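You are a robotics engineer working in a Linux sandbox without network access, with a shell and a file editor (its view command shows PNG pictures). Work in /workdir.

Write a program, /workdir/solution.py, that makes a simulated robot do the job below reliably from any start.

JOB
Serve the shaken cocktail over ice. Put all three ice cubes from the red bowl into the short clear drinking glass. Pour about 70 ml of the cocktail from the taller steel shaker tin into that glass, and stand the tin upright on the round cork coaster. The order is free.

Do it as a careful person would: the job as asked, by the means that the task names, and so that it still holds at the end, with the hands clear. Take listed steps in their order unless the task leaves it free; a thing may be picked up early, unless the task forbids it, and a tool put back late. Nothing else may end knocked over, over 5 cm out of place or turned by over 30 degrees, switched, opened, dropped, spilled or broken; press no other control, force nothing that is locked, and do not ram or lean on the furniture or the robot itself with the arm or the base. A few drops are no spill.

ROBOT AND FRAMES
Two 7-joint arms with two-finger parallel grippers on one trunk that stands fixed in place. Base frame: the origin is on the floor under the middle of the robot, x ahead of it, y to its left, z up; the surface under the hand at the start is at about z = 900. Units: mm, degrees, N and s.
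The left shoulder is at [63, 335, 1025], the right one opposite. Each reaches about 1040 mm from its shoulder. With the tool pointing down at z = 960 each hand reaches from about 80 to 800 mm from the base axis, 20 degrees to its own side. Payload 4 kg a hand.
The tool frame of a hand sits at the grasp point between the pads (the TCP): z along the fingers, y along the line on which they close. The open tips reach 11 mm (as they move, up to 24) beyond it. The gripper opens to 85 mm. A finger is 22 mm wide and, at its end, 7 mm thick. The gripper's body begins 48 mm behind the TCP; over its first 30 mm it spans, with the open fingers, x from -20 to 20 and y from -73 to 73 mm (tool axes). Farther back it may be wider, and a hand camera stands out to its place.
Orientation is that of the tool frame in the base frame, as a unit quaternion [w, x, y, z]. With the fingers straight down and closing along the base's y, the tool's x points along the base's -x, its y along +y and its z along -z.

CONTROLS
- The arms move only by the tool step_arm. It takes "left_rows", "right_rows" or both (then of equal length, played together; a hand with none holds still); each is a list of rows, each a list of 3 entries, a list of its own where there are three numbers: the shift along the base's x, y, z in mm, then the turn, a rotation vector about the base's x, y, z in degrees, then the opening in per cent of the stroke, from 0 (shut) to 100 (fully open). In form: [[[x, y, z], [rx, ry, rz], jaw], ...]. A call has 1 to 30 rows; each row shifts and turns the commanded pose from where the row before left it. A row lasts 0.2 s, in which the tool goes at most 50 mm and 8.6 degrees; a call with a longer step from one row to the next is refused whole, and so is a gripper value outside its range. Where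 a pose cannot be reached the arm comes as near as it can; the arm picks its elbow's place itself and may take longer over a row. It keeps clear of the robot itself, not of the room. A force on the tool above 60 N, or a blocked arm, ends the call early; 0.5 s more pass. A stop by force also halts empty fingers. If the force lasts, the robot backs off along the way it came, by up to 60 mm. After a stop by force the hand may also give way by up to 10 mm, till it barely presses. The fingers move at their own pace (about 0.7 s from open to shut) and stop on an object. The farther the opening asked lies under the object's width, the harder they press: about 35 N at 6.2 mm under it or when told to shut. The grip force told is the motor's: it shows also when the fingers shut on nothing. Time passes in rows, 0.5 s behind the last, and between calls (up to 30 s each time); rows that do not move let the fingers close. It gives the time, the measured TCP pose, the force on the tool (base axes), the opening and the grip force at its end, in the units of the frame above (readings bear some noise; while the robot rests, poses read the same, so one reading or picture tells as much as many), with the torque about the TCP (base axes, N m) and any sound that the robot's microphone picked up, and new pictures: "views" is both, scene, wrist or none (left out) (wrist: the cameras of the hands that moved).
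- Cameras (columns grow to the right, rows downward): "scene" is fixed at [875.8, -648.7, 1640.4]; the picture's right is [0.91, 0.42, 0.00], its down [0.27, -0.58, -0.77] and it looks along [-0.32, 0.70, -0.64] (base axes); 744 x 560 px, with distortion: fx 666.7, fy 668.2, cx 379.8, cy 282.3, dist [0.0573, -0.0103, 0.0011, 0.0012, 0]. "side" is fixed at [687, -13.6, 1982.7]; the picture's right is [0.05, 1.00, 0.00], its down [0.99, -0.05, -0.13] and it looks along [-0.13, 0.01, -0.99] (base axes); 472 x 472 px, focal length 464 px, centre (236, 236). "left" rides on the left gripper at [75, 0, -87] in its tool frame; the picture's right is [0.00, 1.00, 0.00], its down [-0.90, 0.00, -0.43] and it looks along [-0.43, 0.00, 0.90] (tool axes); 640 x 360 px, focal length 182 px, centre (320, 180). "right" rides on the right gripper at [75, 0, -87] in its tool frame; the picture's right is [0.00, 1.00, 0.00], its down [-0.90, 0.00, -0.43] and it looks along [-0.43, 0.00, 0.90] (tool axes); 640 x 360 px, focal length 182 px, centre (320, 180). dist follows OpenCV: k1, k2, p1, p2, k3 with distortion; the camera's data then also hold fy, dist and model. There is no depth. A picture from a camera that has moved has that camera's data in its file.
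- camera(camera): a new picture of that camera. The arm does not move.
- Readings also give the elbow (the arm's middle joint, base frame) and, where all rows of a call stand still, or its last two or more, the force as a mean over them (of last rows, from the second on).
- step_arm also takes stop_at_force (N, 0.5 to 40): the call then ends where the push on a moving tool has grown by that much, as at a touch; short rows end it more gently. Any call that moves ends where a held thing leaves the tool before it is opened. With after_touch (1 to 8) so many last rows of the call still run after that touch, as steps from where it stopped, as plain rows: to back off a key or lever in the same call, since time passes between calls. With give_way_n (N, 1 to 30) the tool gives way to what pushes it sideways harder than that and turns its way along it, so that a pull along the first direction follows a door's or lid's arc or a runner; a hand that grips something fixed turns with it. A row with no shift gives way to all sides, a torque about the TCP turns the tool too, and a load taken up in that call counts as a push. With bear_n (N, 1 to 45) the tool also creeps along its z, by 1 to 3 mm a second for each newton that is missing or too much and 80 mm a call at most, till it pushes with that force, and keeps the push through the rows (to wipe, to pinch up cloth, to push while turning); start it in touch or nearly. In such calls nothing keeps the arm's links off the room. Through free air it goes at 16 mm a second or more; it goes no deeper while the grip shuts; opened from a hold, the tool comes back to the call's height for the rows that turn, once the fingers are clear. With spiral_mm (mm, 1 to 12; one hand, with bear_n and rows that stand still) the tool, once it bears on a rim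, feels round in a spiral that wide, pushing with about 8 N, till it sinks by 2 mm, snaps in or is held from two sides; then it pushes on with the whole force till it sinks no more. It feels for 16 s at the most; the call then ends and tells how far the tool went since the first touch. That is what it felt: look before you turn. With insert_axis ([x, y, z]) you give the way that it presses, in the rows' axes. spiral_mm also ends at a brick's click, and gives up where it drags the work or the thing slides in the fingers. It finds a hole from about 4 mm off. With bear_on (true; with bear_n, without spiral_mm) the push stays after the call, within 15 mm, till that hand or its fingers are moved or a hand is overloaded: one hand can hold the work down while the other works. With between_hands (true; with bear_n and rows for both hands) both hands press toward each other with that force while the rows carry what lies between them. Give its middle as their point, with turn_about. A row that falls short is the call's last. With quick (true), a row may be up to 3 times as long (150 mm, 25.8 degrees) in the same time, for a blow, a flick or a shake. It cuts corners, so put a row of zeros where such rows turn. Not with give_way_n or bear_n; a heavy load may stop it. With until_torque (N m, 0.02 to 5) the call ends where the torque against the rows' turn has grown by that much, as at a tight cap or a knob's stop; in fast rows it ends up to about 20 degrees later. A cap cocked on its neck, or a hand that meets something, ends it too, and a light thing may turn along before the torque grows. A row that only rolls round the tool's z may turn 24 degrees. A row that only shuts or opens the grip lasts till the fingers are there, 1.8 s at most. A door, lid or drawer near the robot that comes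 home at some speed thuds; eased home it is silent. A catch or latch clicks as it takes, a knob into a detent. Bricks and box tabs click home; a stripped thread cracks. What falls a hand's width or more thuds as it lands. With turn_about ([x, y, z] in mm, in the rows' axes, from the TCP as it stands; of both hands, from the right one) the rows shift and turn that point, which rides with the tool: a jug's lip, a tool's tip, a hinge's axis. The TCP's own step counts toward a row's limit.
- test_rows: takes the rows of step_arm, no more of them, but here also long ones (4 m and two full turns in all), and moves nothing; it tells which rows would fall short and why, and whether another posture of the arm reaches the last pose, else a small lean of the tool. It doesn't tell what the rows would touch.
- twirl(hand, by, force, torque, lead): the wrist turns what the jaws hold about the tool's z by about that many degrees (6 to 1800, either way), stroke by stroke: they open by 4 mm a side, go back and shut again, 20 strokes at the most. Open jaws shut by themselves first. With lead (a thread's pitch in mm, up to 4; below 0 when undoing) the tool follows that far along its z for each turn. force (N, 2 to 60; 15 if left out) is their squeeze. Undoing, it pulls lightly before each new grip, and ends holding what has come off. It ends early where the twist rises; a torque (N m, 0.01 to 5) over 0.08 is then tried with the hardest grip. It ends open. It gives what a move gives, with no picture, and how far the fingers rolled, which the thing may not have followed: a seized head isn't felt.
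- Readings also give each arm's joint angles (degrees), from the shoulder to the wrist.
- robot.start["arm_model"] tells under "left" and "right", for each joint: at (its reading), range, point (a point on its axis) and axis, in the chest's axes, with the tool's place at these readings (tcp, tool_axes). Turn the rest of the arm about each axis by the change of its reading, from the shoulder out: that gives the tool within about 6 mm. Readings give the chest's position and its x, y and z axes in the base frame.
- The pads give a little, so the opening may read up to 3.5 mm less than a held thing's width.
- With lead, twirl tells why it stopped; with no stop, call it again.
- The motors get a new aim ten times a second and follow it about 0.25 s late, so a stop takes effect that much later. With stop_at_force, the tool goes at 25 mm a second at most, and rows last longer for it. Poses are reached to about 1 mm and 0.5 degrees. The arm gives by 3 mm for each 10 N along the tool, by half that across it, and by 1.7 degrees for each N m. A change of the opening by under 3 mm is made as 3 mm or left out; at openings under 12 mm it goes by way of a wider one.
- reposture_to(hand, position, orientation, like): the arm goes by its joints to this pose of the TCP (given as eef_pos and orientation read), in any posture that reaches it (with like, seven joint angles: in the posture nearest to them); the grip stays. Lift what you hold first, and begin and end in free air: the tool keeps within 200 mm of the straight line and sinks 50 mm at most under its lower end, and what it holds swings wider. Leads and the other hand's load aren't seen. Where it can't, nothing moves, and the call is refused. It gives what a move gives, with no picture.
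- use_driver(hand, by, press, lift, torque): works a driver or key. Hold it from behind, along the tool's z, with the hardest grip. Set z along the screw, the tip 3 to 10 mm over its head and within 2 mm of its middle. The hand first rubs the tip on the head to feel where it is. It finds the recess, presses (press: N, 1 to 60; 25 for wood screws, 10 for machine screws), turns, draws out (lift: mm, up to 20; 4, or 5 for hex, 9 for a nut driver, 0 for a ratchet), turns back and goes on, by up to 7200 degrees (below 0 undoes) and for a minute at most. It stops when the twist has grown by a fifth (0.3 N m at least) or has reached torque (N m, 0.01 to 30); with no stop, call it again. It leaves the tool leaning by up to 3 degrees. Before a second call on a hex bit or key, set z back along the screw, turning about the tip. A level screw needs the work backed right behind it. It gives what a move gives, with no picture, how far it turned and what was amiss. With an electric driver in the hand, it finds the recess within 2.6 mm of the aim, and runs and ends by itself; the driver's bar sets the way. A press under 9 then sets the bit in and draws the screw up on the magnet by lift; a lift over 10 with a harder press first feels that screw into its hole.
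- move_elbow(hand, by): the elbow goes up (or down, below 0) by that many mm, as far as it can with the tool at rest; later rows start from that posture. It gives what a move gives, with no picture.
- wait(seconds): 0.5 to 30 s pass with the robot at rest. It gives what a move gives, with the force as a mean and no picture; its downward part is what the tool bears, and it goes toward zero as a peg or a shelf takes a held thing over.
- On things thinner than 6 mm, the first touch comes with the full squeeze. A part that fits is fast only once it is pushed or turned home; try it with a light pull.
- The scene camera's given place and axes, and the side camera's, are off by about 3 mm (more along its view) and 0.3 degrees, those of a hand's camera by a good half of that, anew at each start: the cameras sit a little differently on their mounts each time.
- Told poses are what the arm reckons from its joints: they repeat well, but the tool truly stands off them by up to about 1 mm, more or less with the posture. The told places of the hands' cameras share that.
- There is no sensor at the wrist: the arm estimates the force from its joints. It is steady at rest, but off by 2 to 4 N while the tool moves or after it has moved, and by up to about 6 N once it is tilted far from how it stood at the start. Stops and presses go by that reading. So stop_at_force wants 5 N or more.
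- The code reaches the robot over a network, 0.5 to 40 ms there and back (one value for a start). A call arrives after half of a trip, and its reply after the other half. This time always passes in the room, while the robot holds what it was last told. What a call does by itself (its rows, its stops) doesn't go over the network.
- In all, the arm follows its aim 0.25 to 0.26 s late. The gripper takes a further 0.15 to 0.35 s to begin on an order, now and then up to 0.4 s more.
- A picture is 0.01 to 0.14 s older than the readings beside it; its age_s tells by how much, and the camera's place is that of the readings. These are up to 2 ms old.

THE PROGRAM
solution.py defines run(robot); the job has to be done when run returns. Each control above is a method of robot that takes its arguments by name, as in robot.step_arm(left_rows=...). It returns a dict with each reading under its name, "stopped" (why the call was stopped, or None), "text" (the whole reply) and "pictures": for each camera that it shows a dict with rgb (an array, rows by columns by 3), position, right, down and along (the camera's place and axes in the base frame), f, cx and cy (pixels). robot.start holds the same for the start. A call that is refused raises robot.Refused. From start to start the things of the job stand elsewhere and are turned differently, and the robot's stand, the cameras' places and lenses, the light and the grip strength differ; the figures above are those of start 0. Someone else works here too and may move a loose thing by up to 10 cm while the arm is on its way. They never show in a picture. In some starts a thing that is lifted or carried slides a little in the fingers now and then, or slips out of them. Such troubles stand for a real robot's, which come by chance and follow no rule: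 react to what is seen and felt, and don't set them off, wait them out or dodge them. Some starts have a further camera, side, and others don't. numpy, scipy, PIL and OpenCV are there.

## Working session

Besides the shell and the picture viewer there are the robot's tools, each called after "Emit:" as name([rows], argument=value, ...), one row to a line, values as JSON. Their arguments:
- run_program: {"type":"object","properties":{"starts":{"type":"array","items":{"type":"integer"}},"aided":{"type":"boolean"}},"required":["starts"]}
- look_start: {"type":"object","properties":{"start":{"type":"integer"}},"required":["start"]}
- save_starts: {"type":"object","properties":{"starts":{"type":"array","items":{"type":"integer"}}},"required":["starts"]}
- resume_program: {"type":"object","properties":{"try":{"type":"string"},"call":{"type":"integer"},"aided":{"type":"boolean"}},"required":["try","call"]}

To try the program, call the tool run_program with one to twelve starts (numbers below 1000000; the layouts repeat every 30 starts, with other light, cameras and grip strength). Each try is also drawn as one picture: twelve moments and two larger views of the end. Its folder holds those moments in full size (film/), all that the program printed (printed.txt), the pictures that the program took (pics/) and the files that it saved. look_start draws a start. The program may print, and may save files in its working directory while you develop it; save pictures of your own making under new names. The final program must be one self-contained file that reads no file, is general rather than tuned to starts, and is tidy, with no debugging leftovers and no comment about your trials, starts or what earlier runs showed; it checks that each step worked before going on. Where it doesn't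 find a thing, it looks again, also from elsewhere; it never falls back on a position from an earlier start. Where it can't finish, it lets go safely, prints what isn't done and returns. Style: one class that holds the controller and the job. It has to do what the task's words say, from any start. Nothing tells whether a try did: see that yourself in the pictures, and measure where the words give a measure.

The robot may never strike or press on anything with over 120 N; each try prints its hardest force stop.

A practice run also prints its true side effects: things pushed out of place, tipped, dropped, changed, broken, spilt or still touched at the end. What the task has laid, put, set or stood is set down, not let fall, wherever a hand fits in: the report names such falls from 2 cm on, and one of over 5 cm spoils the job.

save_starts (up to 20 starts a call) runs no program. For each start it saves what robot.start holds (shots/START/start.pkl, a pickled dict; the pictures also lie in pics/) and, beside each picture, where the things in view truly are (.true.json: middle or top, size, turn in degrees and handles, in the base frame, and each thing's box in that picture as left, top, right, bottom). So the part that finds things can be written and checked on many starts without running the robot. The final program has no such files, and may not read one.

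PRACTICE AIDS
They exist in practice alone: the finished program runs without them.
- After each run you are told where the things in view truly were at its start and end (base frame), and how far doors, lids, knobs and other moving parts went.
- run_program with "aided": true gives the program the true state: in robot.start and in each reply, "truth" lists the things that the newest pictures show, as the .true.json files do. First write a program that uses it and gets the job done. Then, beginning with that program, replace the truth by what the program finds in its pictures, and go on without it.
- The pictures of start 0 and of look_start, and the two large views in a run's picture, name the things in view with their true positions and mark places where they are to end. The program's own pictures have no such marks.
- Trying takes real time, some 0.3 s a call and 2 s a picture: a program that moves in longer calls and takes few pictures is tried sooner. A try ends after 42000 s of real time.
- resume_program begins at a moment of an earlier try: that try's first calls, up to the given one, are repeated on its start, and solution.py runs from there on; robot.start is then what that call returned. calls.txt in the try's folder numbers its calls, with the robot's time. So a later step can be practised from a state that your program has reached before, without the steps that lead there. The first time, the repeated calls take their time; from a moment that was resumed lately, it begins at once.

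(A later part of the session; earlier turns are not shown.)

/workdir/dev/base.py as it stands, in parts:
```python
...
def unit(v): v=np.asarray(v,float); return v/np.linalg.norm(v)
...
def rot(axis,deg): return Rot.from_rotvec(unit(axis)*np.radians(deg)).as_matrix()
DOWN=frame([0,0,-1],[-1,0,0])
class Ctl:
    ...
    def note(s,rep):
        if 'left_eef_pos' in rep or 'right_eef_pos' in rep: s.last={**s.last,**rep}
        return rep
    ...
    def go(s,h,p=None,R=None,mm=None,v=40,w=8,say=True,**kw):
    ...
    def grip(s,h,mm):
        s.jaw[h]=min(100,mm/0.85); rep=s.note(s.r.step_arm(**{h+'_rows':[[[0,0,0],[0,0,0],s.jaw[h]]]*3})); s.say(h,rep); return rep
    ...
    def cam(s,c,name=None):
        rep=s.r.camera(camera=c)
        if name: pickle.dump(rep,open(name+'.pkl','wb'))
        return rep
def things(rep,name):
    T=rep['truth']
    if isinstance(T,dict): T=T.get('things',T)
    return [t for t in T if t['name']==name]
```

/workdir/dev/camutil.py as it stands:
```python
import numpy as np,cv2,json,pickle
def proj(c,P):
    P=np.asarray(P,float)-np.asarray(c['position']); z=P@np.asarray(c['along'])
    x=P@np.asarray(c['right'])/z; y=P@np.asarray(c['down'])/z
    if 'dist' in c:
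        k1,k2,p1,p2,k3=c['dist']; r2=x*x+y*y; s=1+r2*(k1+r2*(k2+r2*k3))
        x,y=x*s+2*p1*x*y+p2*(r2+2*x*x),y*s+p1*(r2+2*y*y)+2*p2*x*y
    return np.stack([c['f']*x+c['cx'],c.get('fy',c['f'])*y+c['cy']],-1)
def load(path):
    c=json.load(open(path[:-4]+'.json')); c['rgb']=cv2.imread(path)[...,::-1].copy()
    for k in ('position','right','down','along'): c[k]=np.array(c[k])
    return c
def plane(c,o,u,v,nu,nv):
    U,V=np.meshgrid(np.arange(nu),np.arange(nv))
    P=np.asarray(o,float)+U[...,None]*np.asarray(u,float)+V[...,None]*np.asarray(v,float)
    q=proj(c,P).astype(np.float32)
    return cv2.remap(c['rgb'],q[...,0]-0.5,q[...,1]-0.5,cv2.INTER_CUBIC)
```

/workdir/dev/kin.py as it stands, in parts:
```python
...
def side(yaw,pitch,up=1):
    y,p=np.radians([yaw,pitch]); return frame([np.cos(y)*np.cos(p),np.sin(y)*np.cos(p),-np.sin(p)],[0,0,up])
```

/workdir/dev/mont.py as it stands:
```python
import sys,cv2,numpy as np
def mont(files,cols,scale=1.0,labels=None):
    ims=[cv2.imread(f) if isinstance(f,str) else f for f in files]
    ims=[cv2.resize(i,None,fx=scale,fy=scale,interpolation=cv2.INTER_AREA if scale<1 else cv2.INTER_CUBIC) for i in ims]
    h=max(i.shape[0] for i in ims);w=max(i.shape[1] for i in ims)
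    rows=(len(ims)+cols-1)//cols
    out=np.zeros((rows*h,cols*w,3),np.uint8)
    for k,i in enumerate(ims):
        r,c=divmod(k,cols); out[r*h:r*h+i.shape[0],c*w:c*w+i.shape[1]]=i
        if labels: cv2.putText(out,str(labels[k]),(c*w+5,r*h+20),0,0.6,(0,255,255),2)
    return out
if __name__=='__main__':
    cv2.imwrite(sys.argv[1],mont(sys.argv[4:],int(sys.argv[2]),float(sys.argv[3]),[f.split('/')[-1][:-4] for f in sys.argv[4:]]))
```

View /workdir/view/a.png

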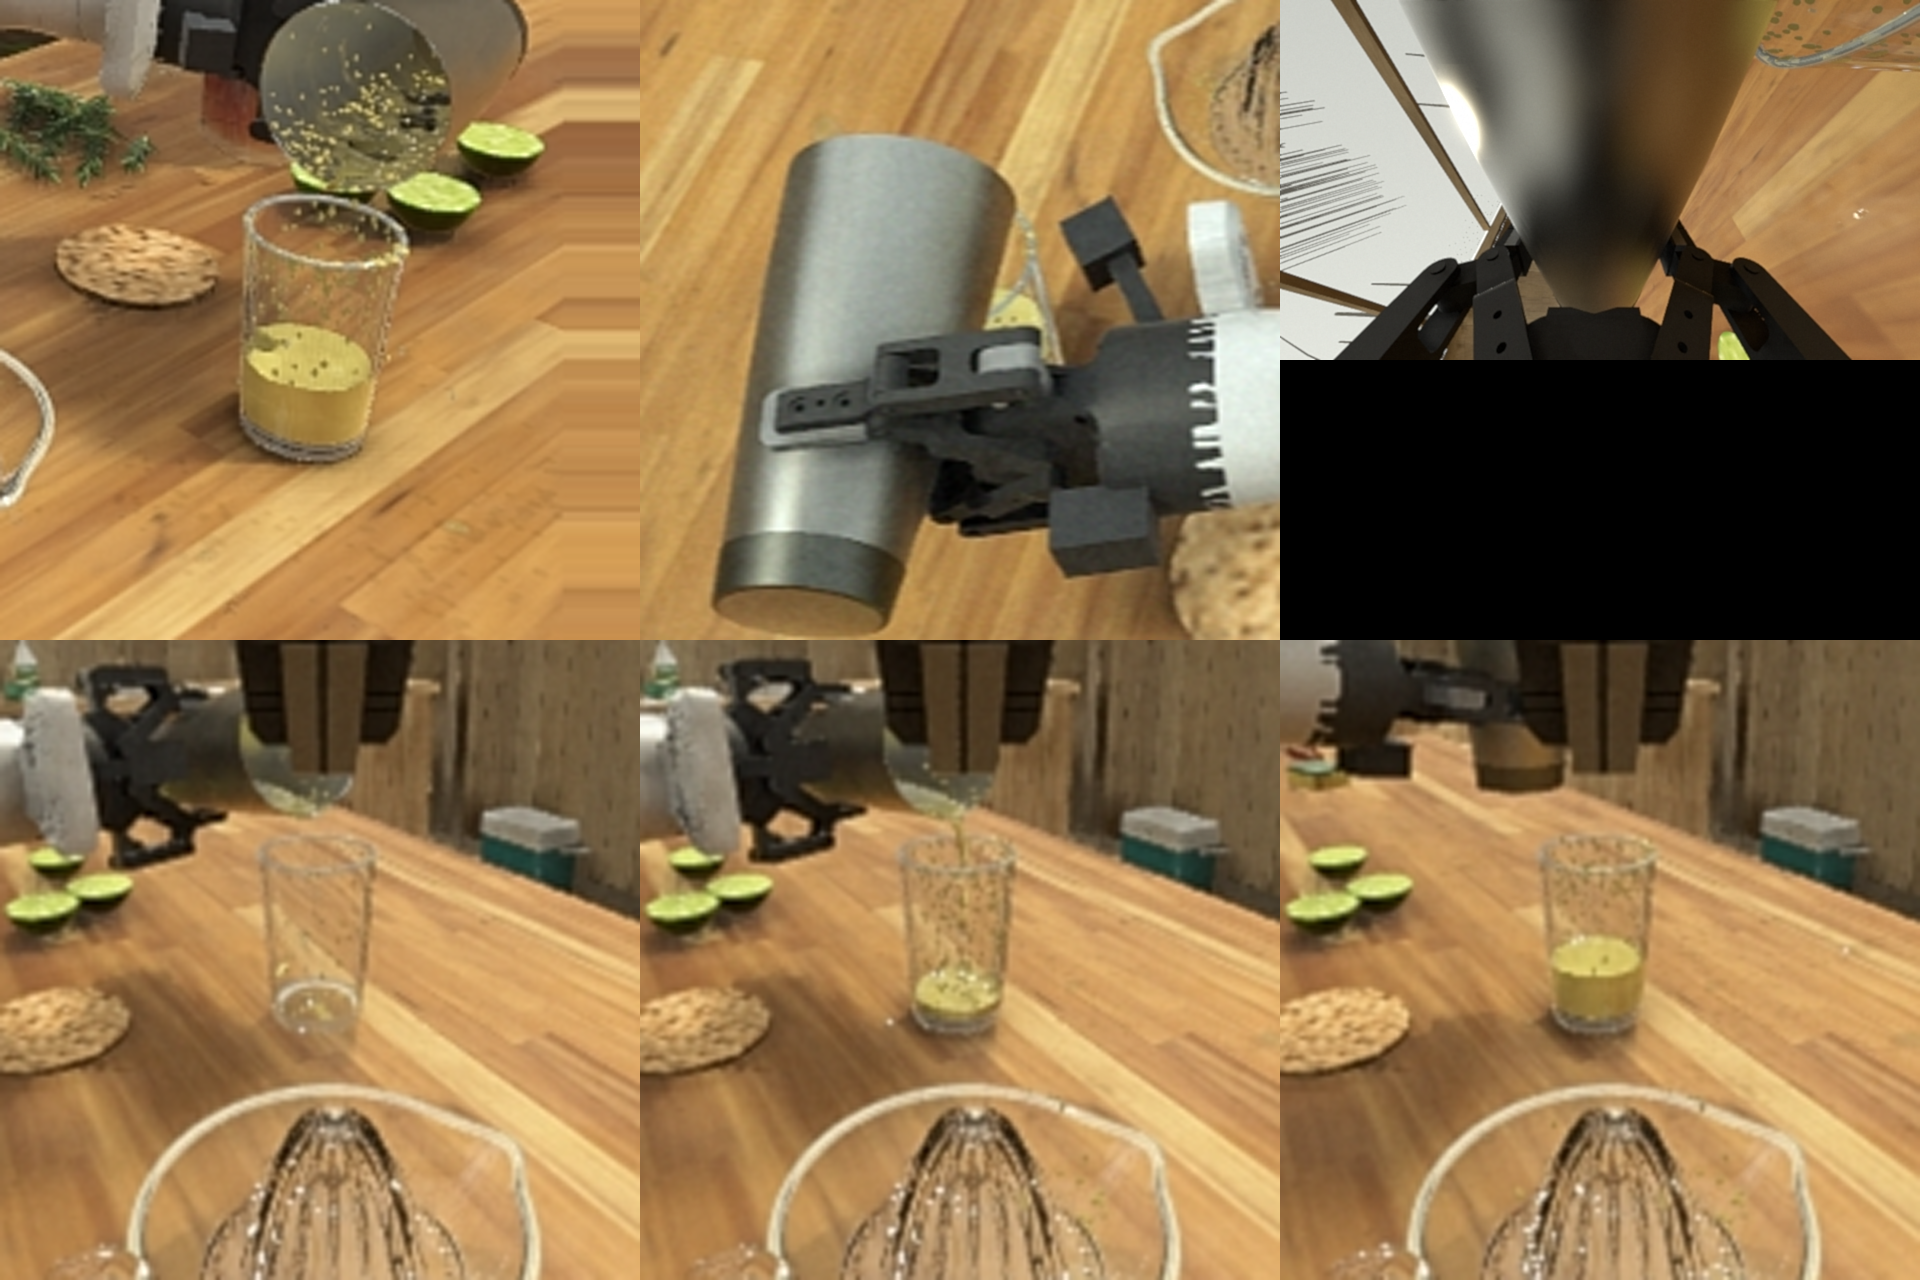

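```bash
cd /workdir; cat > dev/show.sh <<'E'
#!/bin/bash
grep -v "^t=" runs/$1/printed.txt | cut -c1-${2:-220}
E
chmod +x dev/show.sh
cat > solution.py <<'E'
import sys,os; sys.path.insert(0,'/workdir/dev')
from base import *
from kin import *
def run(robot):
    c=Ctl(robot); c.jaw['left']=0
    say=c.say; c.say=lambda h,r:(say(h,r) if (h=='right' or r['stopped']) else None)
    g=np.array([774.,122,1015])
    R0=side(40,8)
    yaw=10; R=side(yaw,8); hd=np.array([np.cos(np.radians(yaw)),np.sin(np.radians(yaw)),0]); right=np.cross(hd,[0,0,1])
    lip0=np.array([0,0,110.])+right*47
    def pose(a,lip):
        T=rot(hd,a); return lip-T@lip0,T@R
    def heard(r): return [l for l in r['text'].split('\n') if 'sound' in l or 'hear' in l]
    c.go('left',[471,131,1100],R0,v=15)
    c.go('left',*pose(0,g-right*40+[0,0,200]),v=15,w=4)
    c.go('right',[480,-250,1150],rot([0,0,1],-90)@DOWN,mm=85)
    c.go('right',[480,-250,1150],rot([0,0,1],-178)@DOWN)
    Rr=side(55,30); d=unit([Rr[0,2],Rr[1,2],0])
    c.go('right',g-d*200+[0,0,70],Rr)
    c.go('right',g-d*105+[0,0,-5],Rr,v=20)
    c.go('left',*pose(45,g-right*25+[0,0,50]),v=12,w=4)
    c.go('left',*pose(66,g-right*18+[0,0,18]),v=8,w=2)
    c.cam('right','b66')
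    c.go('left',*pose(80,g-right*18+[0,0,12]),v=8,w=1.5)
    for k in range(8):
        c.cam('right',f'b80_{k}'); c.note(robot.wait(seconds=0.5))
    c.go('left',*pose(82,g-right*18+[0,0,12]),v=8,w=1.5)
    for k in range(3):
        c.cam('right',f'b82_{k}'); c.note(robot.wait(seconds=1))
    c.go('left',*pose(50,g-right*25+[0,0,50]),v=12,w=4)
    c.go('left',*pose(0,g-right*40+[0,0,200]),v=15,w=4)
    c.go('left',[471,131,1100],R0,v=15); c.go('left',[471,131,975],R0,v=15); c.go('left',[471,131,967],R0,v=2); c.grip('left',85)
    c.go('left',np.array([471,131,968])-R0[:,2]*100,R0,v=15)
    c.go('left',[300,150,1200],side(20,8))
    c.cam('right','e0')
    for k,(yw,pt,dist,z) in enumerate([(20,20,60,965),(0,15,50,960),(30,45,50,1030)]):
        Rr=side(yw,pt); d=unit([Rr[0,2],Rr[1,2],0])
        c.go('right',[*(g-d*100)[:2],1040],Rr,v=20)
        c.go('right',[*(g-d*dist)[:2],z],Rr,v=20); c.cam('right',f'e{k+1}')
        c.go('right',[*(g-d*100)[:2],1040],Rr,v=20)
    c.cam('side','es')
    RD=rot([0,0,1],180)@DOWN
    for k,cu in enumerate([(608,-247),(579,-250),(548,-250)]):
        c.go('right',[cu[0],cu[1],1070],RD,mm=42); c.cam('right')
        c.go('right',[cu[0],cu[1],935],RD,v=20)
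        c.go('right',[cu[0],cu[1],925],RD,v=4)
        c.grip('right',28)
        rep=c.go('right',[cu[0],cu[1],1060],RD,v=20)
        if rep['stopped']: return
        Rr=side(33,45); tip=g+[0,0,-12]; p=tip-Rr[:,2]*15
        c.go('right',p+[0,0,45],Rr); c.cam('right',f'i{k}a')
        c.go('right',p,Rr,v=8); c.cam('right',f'i{k}b')
        rep=c.grip('right',37); print(heard(rep)); c.cam('right',f'i{k}c')
        c.go('right',p+[0,0,45],Rr,v=20)
        rep=c.cam('side',f'i{k}s'); print([(t['centre'],t['tilt']) for t in things(rep,'ice cube')+things(rep,'cocktail glass')])
    Rr=side(20,20); d=unit([Rr[0,2],Rr[1,2],0])
    c.go('right',[*(g-d*100)[:2],1060],Rr,v=20,mm=85)
    c.go('right',[*(g-d*60)[:2],965],Rr,v=20); c.cam('right',f'e9')
    c.go('right',[*(g-d*100)[:2],1060],Rr,v=20)
E
```

```text
(no output)
```

Emit:
resume_program(try="007_start17", call=21, aided=true)

```text
start 17: the program ran to its end; ended at 157 s after 101 calls; force stops 0; side effects: none; picture: runs/009_start17/film.png
truly, at the start (base frame, mm): ice cube middle [579.0, -250.0, 916.0], turned 90.0 degrees; cocktail glass middle [774.0, 122.0, 958.0], turned 150.0 degrees; ice cube middle [608.0, -247.0, 916.0], turned 90.0 degrees; ice cube middle [548.0, -250.0, 917.0], turned 90.0 degrees; large shaker tin middle [471.0, 131.0, 989.0], turned -94.0 degrees; coaster middle [612.0, 187.0, 903.0], turned -70.0 degrees; cocktail strainer middle [457.0, -116.0, 908.0], turned 116.0 degrees; rosemary sprig middle [403.0, 264.0, 904.0], turned -30.0 degrees; rosemary sprig middle [458.0, 249.0, 909.0], turned -11.0 degrees; rosemary sprig middle [414.0, 309.0, 922.0], turned 166.0 degrees; rosemary sprig middle [458.0, 307.0, 922.0], turned -100.0 degrees; rosemary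 sprig middle [436.0, 308.0, 913.0], turned 175.0 degrees; rosemary sprig middle [398.0, 314.0, 904.0], turned -53.0 degrees; rosemary sprig middle [440.0, 304.0, 904.0], turned -54.0 degrees; red ice bowl middle [578.0, -247.0, 948.0], turned 90.0 degrees; rosemary sprig middle [432.0, 332.0, 911.0], turned 174.0 degrees
truly, at the end (base frame, mm): cocktail glass middle [772.0, 122.0, 958.0], turned 150.0 degrees; ice cube middle [783.0, 128.0, 926.0], turned 115.0 degrees; ice cube middle [782.0, 129.0, 953.0], turned 126.0 degrees; large shaker tin middle [464.0, 186.0, 989.0], turned -98.0 degrees; coaster middle [612.0, 187.0, 903.0], turned -70.0 degrees; glass citrus juicer middle [653.0, -60.0, 941.0], turned 174.0 degrees; lime half middle [640.0, 358.0, 913.0], turned 90.0 degrees; rosemary sprig middle [458.0, 249.0, 909.0], turned -11.0 degrees; rosemary sprig middle [484.0, 297.0, 904.0], turned -55.0 degrees; stripped rosemary stalk middle [665.0, -185.0, 901.0], turned -115.0 degrees; rosemary sprig middle [504.0, 321.0, 904.0], turned -62.0 degrees; lime half middle [695.0, 383.0, 913.0], turned 140.0 degrees; rosemary sprig middle [403.0, 264.0, 904.0], turned -30.0 degrees; rosemary sprig middle [414.0, 309.0, 922.0], turned 166.0 degrees; rosemary sprig middle [458.0, 307.0, 922.0], turned -100.0 degrees; cocktail strainer middle [457.0, -116.0, 908.0], turned 116.0 degrees
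}
t=122.8 right p=[578.9, -249.3, 933.2] F=[0.6, -0.6, 0.0] w=42.0 gf=0.0 J=[-21, 48, -61, 78, -138, -77, 140]  {}
t=123.9 right p=[579.1, -249.4, 926.0] F=[-1.0, -0.2, 4.4] w=42.0 gf=0.0 J=[-21, 49, -61, 79, -137, -76, 140]  {}
t=125.8 right p=[579.7, -248.6, 927.3] F=[0.3, 0.7, 5.1] w=31.5 gf=19.4 J=[-21, 49, -61, 79, -137, -76, 140]  {}
t=127.7 right p=[578.9, -249.2, 1060.2] F=[-0.8, 0.5, -0.5] w=31.5 gf=18.5 J=[-19, 42, -64, 62, -143, -94, 146]  {}
t=130.4 right p=[764.3, 117.3, 1058.6] F=[0.1, -2.0, -1.4] w=31.5 gf=19.5 J=[13, 56, -60, 50, -114, -50, 152]  {}
t=132.1 right p=[765.4, 116.9, 1015.3] F=[1.0, -1.3, 2.5] w=31.5 gf=18.7 J=[12, 58, -58, 55, -111, -45, 147]  {}
t=133.4 right p=[765.1, 117.6, 1016.8] F=[1.0, -1.1, 5.4] w=35.2 gf=0.1 J=[12, 58, -58, 55, -111, -45, 147]  {}
[]
t=134.5 right p=[765.0, 117.0, 1057.6] F=[0.0, -1.4, -1.6] w=37.5 gf=0.1 J=[13, 57, -60, 50, -114, -51, 152]  {}
[([760.0, 116.0, 938.0], 75), ([783.0, 128.0, 935.0], 10), ([548.0, -249.0, 917.0], 0), ([772.0, 122.0, 958.0], 0)]
t=137.2 right p=[547.8, -249.3, 1069.4] F=[1.1, 1.7, 1.2] w=42.5 gf=0.1 J=[-23, 38, -66, 69, -145, -92, 144]  {}
t=139.1 right p=[548.0, -249.6, 933.9] F=[-0.1, 1.0, -1.0] w=42.5 gf=0.0 J=[-24, 45, -62, 85, -140, -74, 138]  {}
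t=140.2 right p=[548.6, -248.5, 926.3] F=[1.9, 0.1, 7.3] w=42.5 gf=0.1 J=[-24, 46, -61, 86, -139, -73, 137]  {}
t=142.2 right p=[548.8, -248.8, 927.3] F=[-0.4, 1.0, 5.1] w=31.5 gf=20.1 J=[-24, 46, -61, 86, -139, -73, 138]  {}
t=144.1 right p=[548.0, -249.3, 1059.9] F=[0.3, 0.9, -2.5] w=31.5 gf=20.2 J=[-22, 39, -65, 69, -145, -92, 144]  {}
t=146.8 right p=[764.7, 116.9, 1058.8] F=[-1.0, -1.4, -2.3] w=31.5 gf=19.6 J=[13, 57, -60, 50, -114, -51, 152]  {}
t=148.5 right p=[764.9, 117.1, 1015.1] F=[0.2, -0.2, 2.5] w=31.5 gf=19.6 J=[12, 58, -58, 55, -111, -45, 147]  {}
t=150.0 right p=[765.2, 117.4, 1016.5] F=[2.0, -2.3, 2.5] w=34.8 gf=0.1 J=[12, 58, -58, 55, -111, -45, 147]  {}
[]
t=151.1 right p=[764.7, 117.7, 1057.6] F=[0.9, -0.1, -1.3] w=37.5 gf=0.1 J=[13, 57, -60, 50, -114, -51, 152]  {}
[([761.0, 116.0, 933.0], 75), ([783.0, 127.0, 926.0], 11), ([782.0, 130.0, 953.0], 21), ([772.0, 122.0, 958.0], 0)]
t=153.4 right p=[680.1, 88.5, 1060.2] F=[0.0, -1.9, -2.7] w=85.2 gf=0.0 J=[16, 42, -42, 96, -53, -47, 60]  {}
t=155.1 right p=[717.7, 103.0, 964.8] F=[0.1, -2.3, -0.5] w=85.2 gf=0.0 J=[18, 55, -39, 92, -40, -51, 53]  {}
t=156.8 right p=[680.4, 88.1, 1059.3] F=[-0.6, -1.5, -0.3] w=85.2 gf=0.0 J=[17, 41, -41, 96, -52, -47, 60]  {}
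```

```bash
cd /workdir; head -26 runs/009_start17/printed.txt | cut -c1-190; python3 - <<'E'
import sys; sys.path.insert(0,'dev')
from camutil import *; from mont import mont
import glob
N=['b66','b80_0','b80_1','b80_3','b80_7','b82_2','e0','e1','e2','e3','i0a','i0b','i2b','e9']
ims=[pickle.load(open(f'runs/009_start17/{n}.pkl','rb'))['pictures']['right']['rgb'][0:330,180:460,::-1] for n in N]
cv2.imwrite('view/a.png',mont(ims,7,1,N))
E
```

```text
t=40.6 right p=[480.2, -249.7, 1149.0] F=[-0.9, -0.4, 0.0] w=85.2 gf=0.0 J=[-13, 19, -36, 68, 11, 96, 69]  {}
t=43.3 right p=[480.2, -249.5, 1148.8] F=[0.7, -0.2, -0.4] w=85.2 gf=0.1 J=[-2, 17, -18, 68, 5, 95, -14]  {}
t=45.8 right p=[659.3, -41.1, 1084.5] F=[-1.1, -1.1, -0.7] w=85.2 gf=0.0 J=[-27, 39, -58, 94, -22, 15, 64]  {}
t=47.7 right p=[714.0, 36.4, 1009.3] F=[-1.1, -2.5, -2.0] w=85.2 gf=0.0 J=[-10, 50, -50, 85, -19, 8, 63]  {}
t=90.3 right p=[680.6, 88.1, 1039.7] F=[0.0, -1.6, -1.4] w=85.2 gf=0.1 J=[22, 40, -32, 98, -49, -44, 52]  {}
t=91.8 right p=[717.9, 101.9, 964.4] F=[-0.5, -1.5, 0.9] w=85.2 gf=0.0 J=[22, 52, -31, 92, -40, -47, 47]  {}
t=93.4 right p=[679.9, 88.7, 1039.1] F=[-1.4, -3.0, -0.3] w=85.2 gf=0.0 J=[22, 40, -32, 98, -49, -44, 52]  {}
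t=94.5 right p=[675.0, 121.5, 1038.9] F=[-1.3, -3.4, -0.8] w=85.2 gf=0.1 J=[40, 50, -27, 81, -69, -68, 58]  {}
t=96.0 right p=[724.6, 122.3, 959.6] F=[-0.4, -3.8, 2.0] w=85.2 gf=0.0 J=[39, 60, -24, 76, -62, -65, 53]  {}
t=97.6 right p=[673.6, 122.4, 1039.5] F=[-0.2, -2.4, -0.3] w=85.2 gf=0.0 J=[41, 50, -26, 81, -69, -68, 57]  {}
t=99.7 right p=[687.6, 73.1, 1039.5] F=[-1.3, -0.5, -1.9] w=85.2 gf=0.1 J=[5, 46, -57, 76, -108, -42, 130]  {}
t=100.8 right p=[729.9, 97.8, 1029.0] F=[0.4, -3.4, -0.2] w=85.2 gf=0.0 J=[10, 52, -56, 65, -109, -45, 137]  {}
t=101.9 right p=[687.8, 72.4, 1039.0] F=[0.0, -3.2, -1.6] w=85.2 gf=0.1 J=[5, 46, -57, 77, -108, -42, 130]  {}
t=104.4 right p=[607.6, -246.0, 1069.4] F=[-0.9, -1.0, 0.7] w=42.0 gf=0.1 J=[-14, 45, -62, 53, -140, -99, 149]  {}
t=106.3 right p=[607.9, -246.2, 933.1] F=[0.9, -0.9, -1.6] w=42.0 gf=0.1 J=[-18, 51, -60, 72, -137, -80, 142]  {}
t=107.4 right p=[608.4, -246.4, 928.5] F=[-1.8, -0.9, 8.5] w=42.5 gf=1.3 J=[-19, 51, -60, 72, -136, -79, 142]  {}
t=109.1 right p=[608.6, -245.9, 927.4] F=[0.5, 0.2, 5.6] w=32.0 gf=18.2 J=[-18, 51, -60, 72, -136, -79, 142]  {}
t=111.2 right p=[607.9, -246.2, 1059.4] F=[0.6, 0.6, -1.1] w=32.0 gf=17.9 J=[-15, 46, -63, 55, -140, -98, 148]  {}
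t=113.7 right p=[765.6, 116.9, 1057.9] F=[0.5, -2.9, -2.2] w=32.0 gf=18.5 J=[13, 57, -59, 49, -115, -51, 152]  {}
t=115.4 right p=[765.3, 117.3, 1016.4] F=[0.7, -1.2, 2.0] w=32.0 gf=18.1 J=[12, 58, -57, 55, -112, -45, 147]  {}
t=116.9 right p=[765.3, 117.5, 1017.2] F=[2.0, -2.4, 2.0] w=34.5 gf=0.0 J=[12, 58, -57, 55, -112, -45, 147]  {}
[]
t=118.0 right p=[765.4, 116.6, 1058.3] F=[-0.1, -1.9, -2.7] w=37.2 gf=0.1 J=[13, 57, -60, 49, -114, -51, 152]  {}
[([578.0, -249.0, 916.0], 0), ([776.0, 126.0, 931.0], 2), ([548.0, -249.0, 917.0], 0), ([773.0, 122.0, 958.0], 0)]
t=120.8 right p=[578.7, -249.4, 1069.2] F=[0.2, -0.5, -0.7] w=42.0 gf=0.1 J=[-18, 42, -63, 60, -143, -96, 147]  {}
t=122.8 right p=[578.9, -249.3, 933.2] F=[0.6, -0.6, 0.0] w=42.0 gf=0.0 J=[-21, 48, -61, 78, -138, -77, 140]  {}
```

View /workdir/view/a.png

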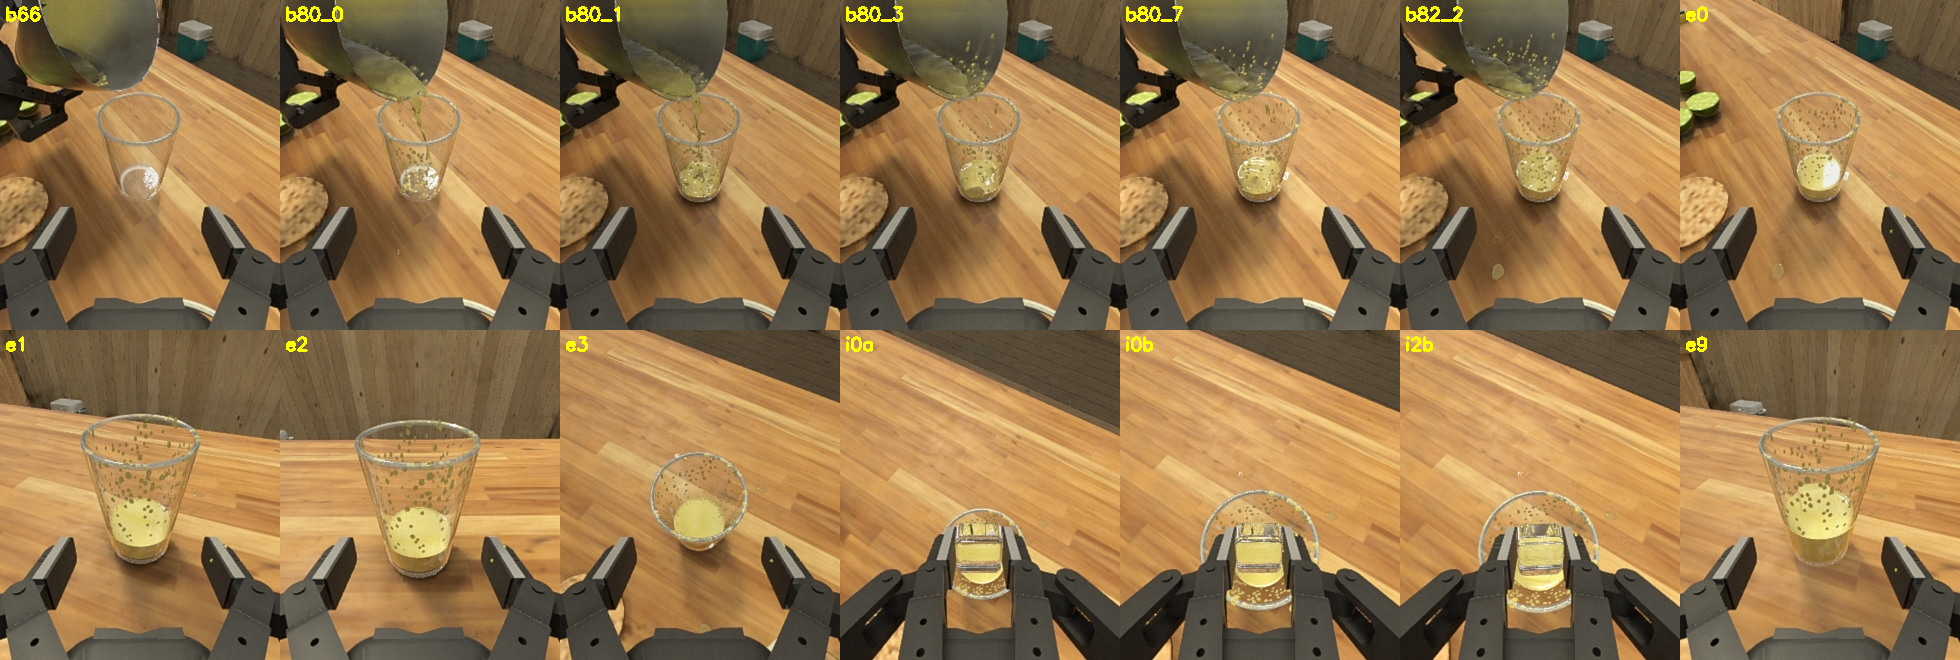

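```bash
cd /workdir; cat >> dev/camutil.py <<'E'
def circle(x,y,z,r,n=72):
    a=np.linspace(0,2*np.pi,n,endpoint=False); return np.stack([x+r*np.cos(a),y+r*np.sin(a),np.full(n,z)],1)
def crop(c,P,half,k):
    q=proj(c,P); x0,y0=int(q[0]-half),int(q[1]-half)
    M=np.array([[k,0,-k*x0+(k-1)/2],[0,k,-k*y0+(k-1)/2]],float)
    im=cv2.warpAffine(c['rgb'][...,::-1].copy(),M,(int(2*half*k),int(2*half*k)),flags=cv2.INTER_CUBIC)
    def draw(P,col,off=0.5):
        for u in (proj(c,P)-off)@M[:,:2].T+M[:,2]: cv2.circle(im,(int(u[0]*16),int(u[1]*16)),16,col,-1,cv2.LINE_AA,4)
    return im,draw
def pk(path):
    return list(pickle.load(open(path,'rb'))['pictures'].values())[0]
E
python3 - <<'E'
import sys; sys.path.insert(0,'dev')
from camutil import *; from mont import mont
ims=[]
for n,lev in (('e2',932),('e1',932),('e9',955)):
    c=pk(f'runs/009_start17/{n}.pkl'); print(c['position'])
    x=774 if n!='e9' else 772
    im,draw=crop(c,[774,122,968],85,5 if n=='e2' else 3.2)
    draw(circle(x,122,1014,36.3,36),(255,0,0)); draw(circle(x,122,900,31,36),(255,0,0)); draw(circle(x,122,lev,30,36),(0,0,255)); draw(circle(x,122,908,29,36),(0,255,0))
    ims.append(im)
out=np.zeros((850,850+544*2,3),np.uint8); out[:,:850]=ims[0]; out[:544,850:850+544]=ims[1]; out[:544,850+544:]=ims[2]
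cv2.imwrite('view/a.png',out)
E
```

```text
[ 660.8  122.4 1055.4]
[ 666.3   82.7 1065.3]
[ 665.5   83.4 1065.6]
```

View /workdir/view/a.png

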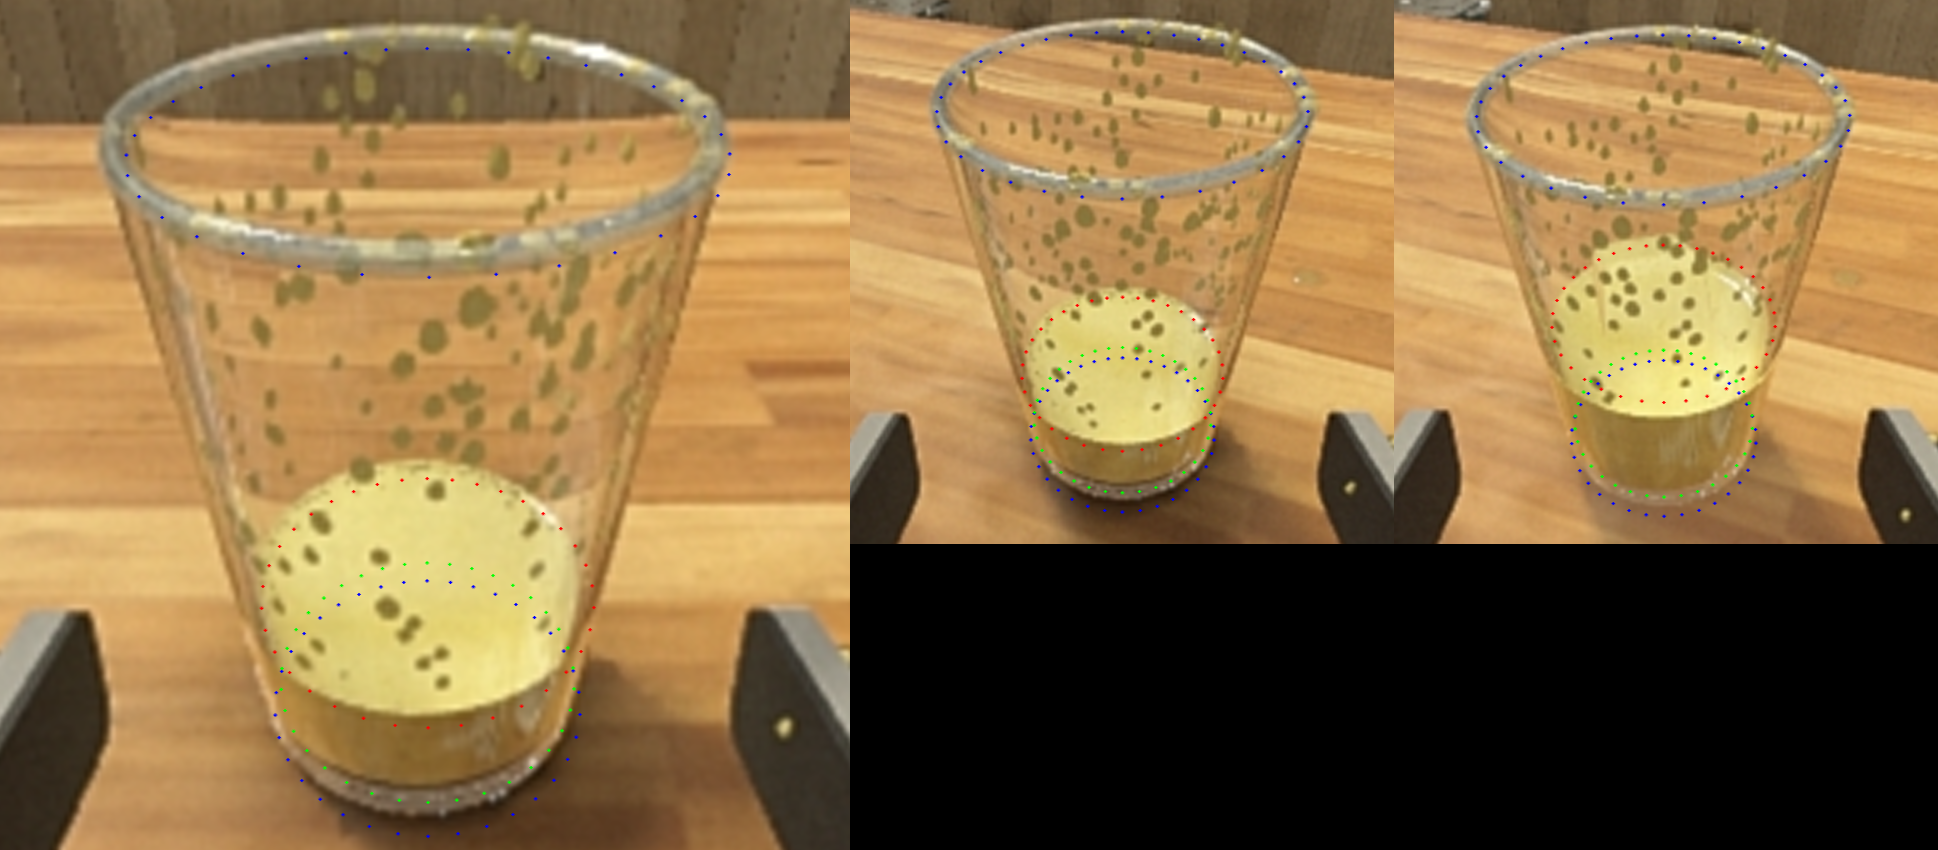

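```bash
cd /workdir; python3 - <<'E'
import sys; sys.path.insert(0,'dev')
from camutil import *
from scipy.optimize import least_squares
from scipy.ndimage import map_coordinates, gaussian_filter
np.set_printoptions(precision=2,suppress=True)
def ext(c,x,y,z,r):
    q=proj(c,circle(x,y,z,r,720))-0.5; return np.array([q[:,0].min(),q[:,0].max(),q[:,1].min(),q[:,1].max()])
c=pk('runs/009_start17/e2.pkl')
q=proj(c,[774,122,968]); x0,y0=int(q[0]-85),int(q[1]-85)
un=lambda l,r,t,b:(np.array([l,r,t,b])-2)/5+[x0,x0,y0,y0]
rim=un(113,720,35,255)
for rr in (35.5,36,36.5,37):
    s=least_squares(lambda p:ext(c,p[0],p[1],p[2],rr)-rim,[774,122,1014]); x,y,z=s.x
    top=un(256,578,459,715)
    t=least_squares(lambda p:(ext(c,x,y,p[0],p[1])-top),[932,30])
    print(rr,s.x,s.fun,'top',t.x,t.x[0]-z,t.fun)
    for r in (26,27,28,29):
        b=least_squares(lambda p:(ext(c,x,y,p[0],r)-un(0,0,0,785))[3:],[908]).x[0]; b2=least_squares(lambda p:(ext(c,x,y,p[0],r+2)-un(0,0,0,813))[3:],[908]).x[0]
        print('   r',r,'liquid bottom',round(b-z,1),'glass bottom',round(b2-z,1),(ext(c,x,y,b,r)[:2]-x0)*5+2)
# side views, low elevation
from mont import mont
import glob
ims=[]
for f in ['runs/009_start17/es.pkl',sorted(glob.glob('runs/008_start17/pics/*_side.png'))[-1],'runs/009_start17/i2s.pkl']:
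    c=pk(f) if f.endswith('pkl') else load(f); print(c['position'],c['f'])
    im,draw=crop(c,[774,122,955],52,6)
    draw(circle(774,122,1014,36.3,36),(255,0,0)); draw(circle(774,122,900,29,36)[::2],(255,0,0)); ims.append(im)
cv2.imwrite('view/a.png',mont(ims,3))
E
```

```text
35.5 [ 772.49  123.28 1016.56] [ 0.02 -0.02 -0.09  0.05] top [937.42  29.01] -79.14310528093733 [-0.3   1.47  1.38 -1.05]
   r 26 liquid bottom -105.6 glass bottom -111.4 [287.02 554.16]
   r 27 liquid bottom -103.9 glass bottom -109.6 [280.91 560.19]
   r 28 liquid bottom -102.2 glass bottom -107.8 [274.71 566.31]
   r 29 liquid bottom -100.5 glass bottom -106.0 [268.42 572.52]
36 [ 774.07  123.29 1016.01] [ 0.02 -0.02 -0.09  0.05] top [935.75  29.42] -80.2577969204217 [-0.3   1.47  1.38 -1.05]
   r 26 liquid bottom -107.7 glass bottom -113.6 [289.21 552.01]
   r 27 liquid bottom -106.0 glass bottom -111.9 [283.21 557.92]
   r 28 liquid bottom -104.3 glass bottom -110.1 [277.13 563.92]
   r 29 liquid bottom -102.6 glass bottom -108.3 [270.97 570.01]
36.5 [ 775.64  123.3  1015.46] [ 0.02 -0.02 -0.09  0.05] top [934.09  29.83] -81.372488160378 [-0.3   1.47  1.38 -1.05]
   r 26 liquid bottom -109.8 glass bottom -115.9 [291.32 549.92]
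   r 27 liquid bottom -108.1 glass bottom -114.1 [285.44 555.72]
   r 28 liquid bottom -106.4 glass bottom -112.3 [279.47 561.61]
   r 29 liquid bottom -104.7 glass bottom -110.5 [273.43 567.58]
37 [ 777.21  123.31 1014.92] [ 0.02 -0.02 -0.09  0.05] top [932.43  30.24] -82.48718011753101 [-0.3   1.47  1.38 -1.05]
   r 26 liquid bottom -111.9 glass bottom -118.2 [293.37 547.9 ]
   r 27 liquid bottom -110.2 glass bottom -116.4 [287.6 553.6]
   r 28 liquid bottom -108.5 glass bottom -114.6 [281.74 559.37]
   r 29 liquid bottom -106.8 glass bottom -112.8 [275.81 565.23]
[1127.7 -490.2 1359.9] 469.1
[1127.7 -490.2 1359.9] 469.1
[1127.7 -490.2 1359.9] 469.1
```

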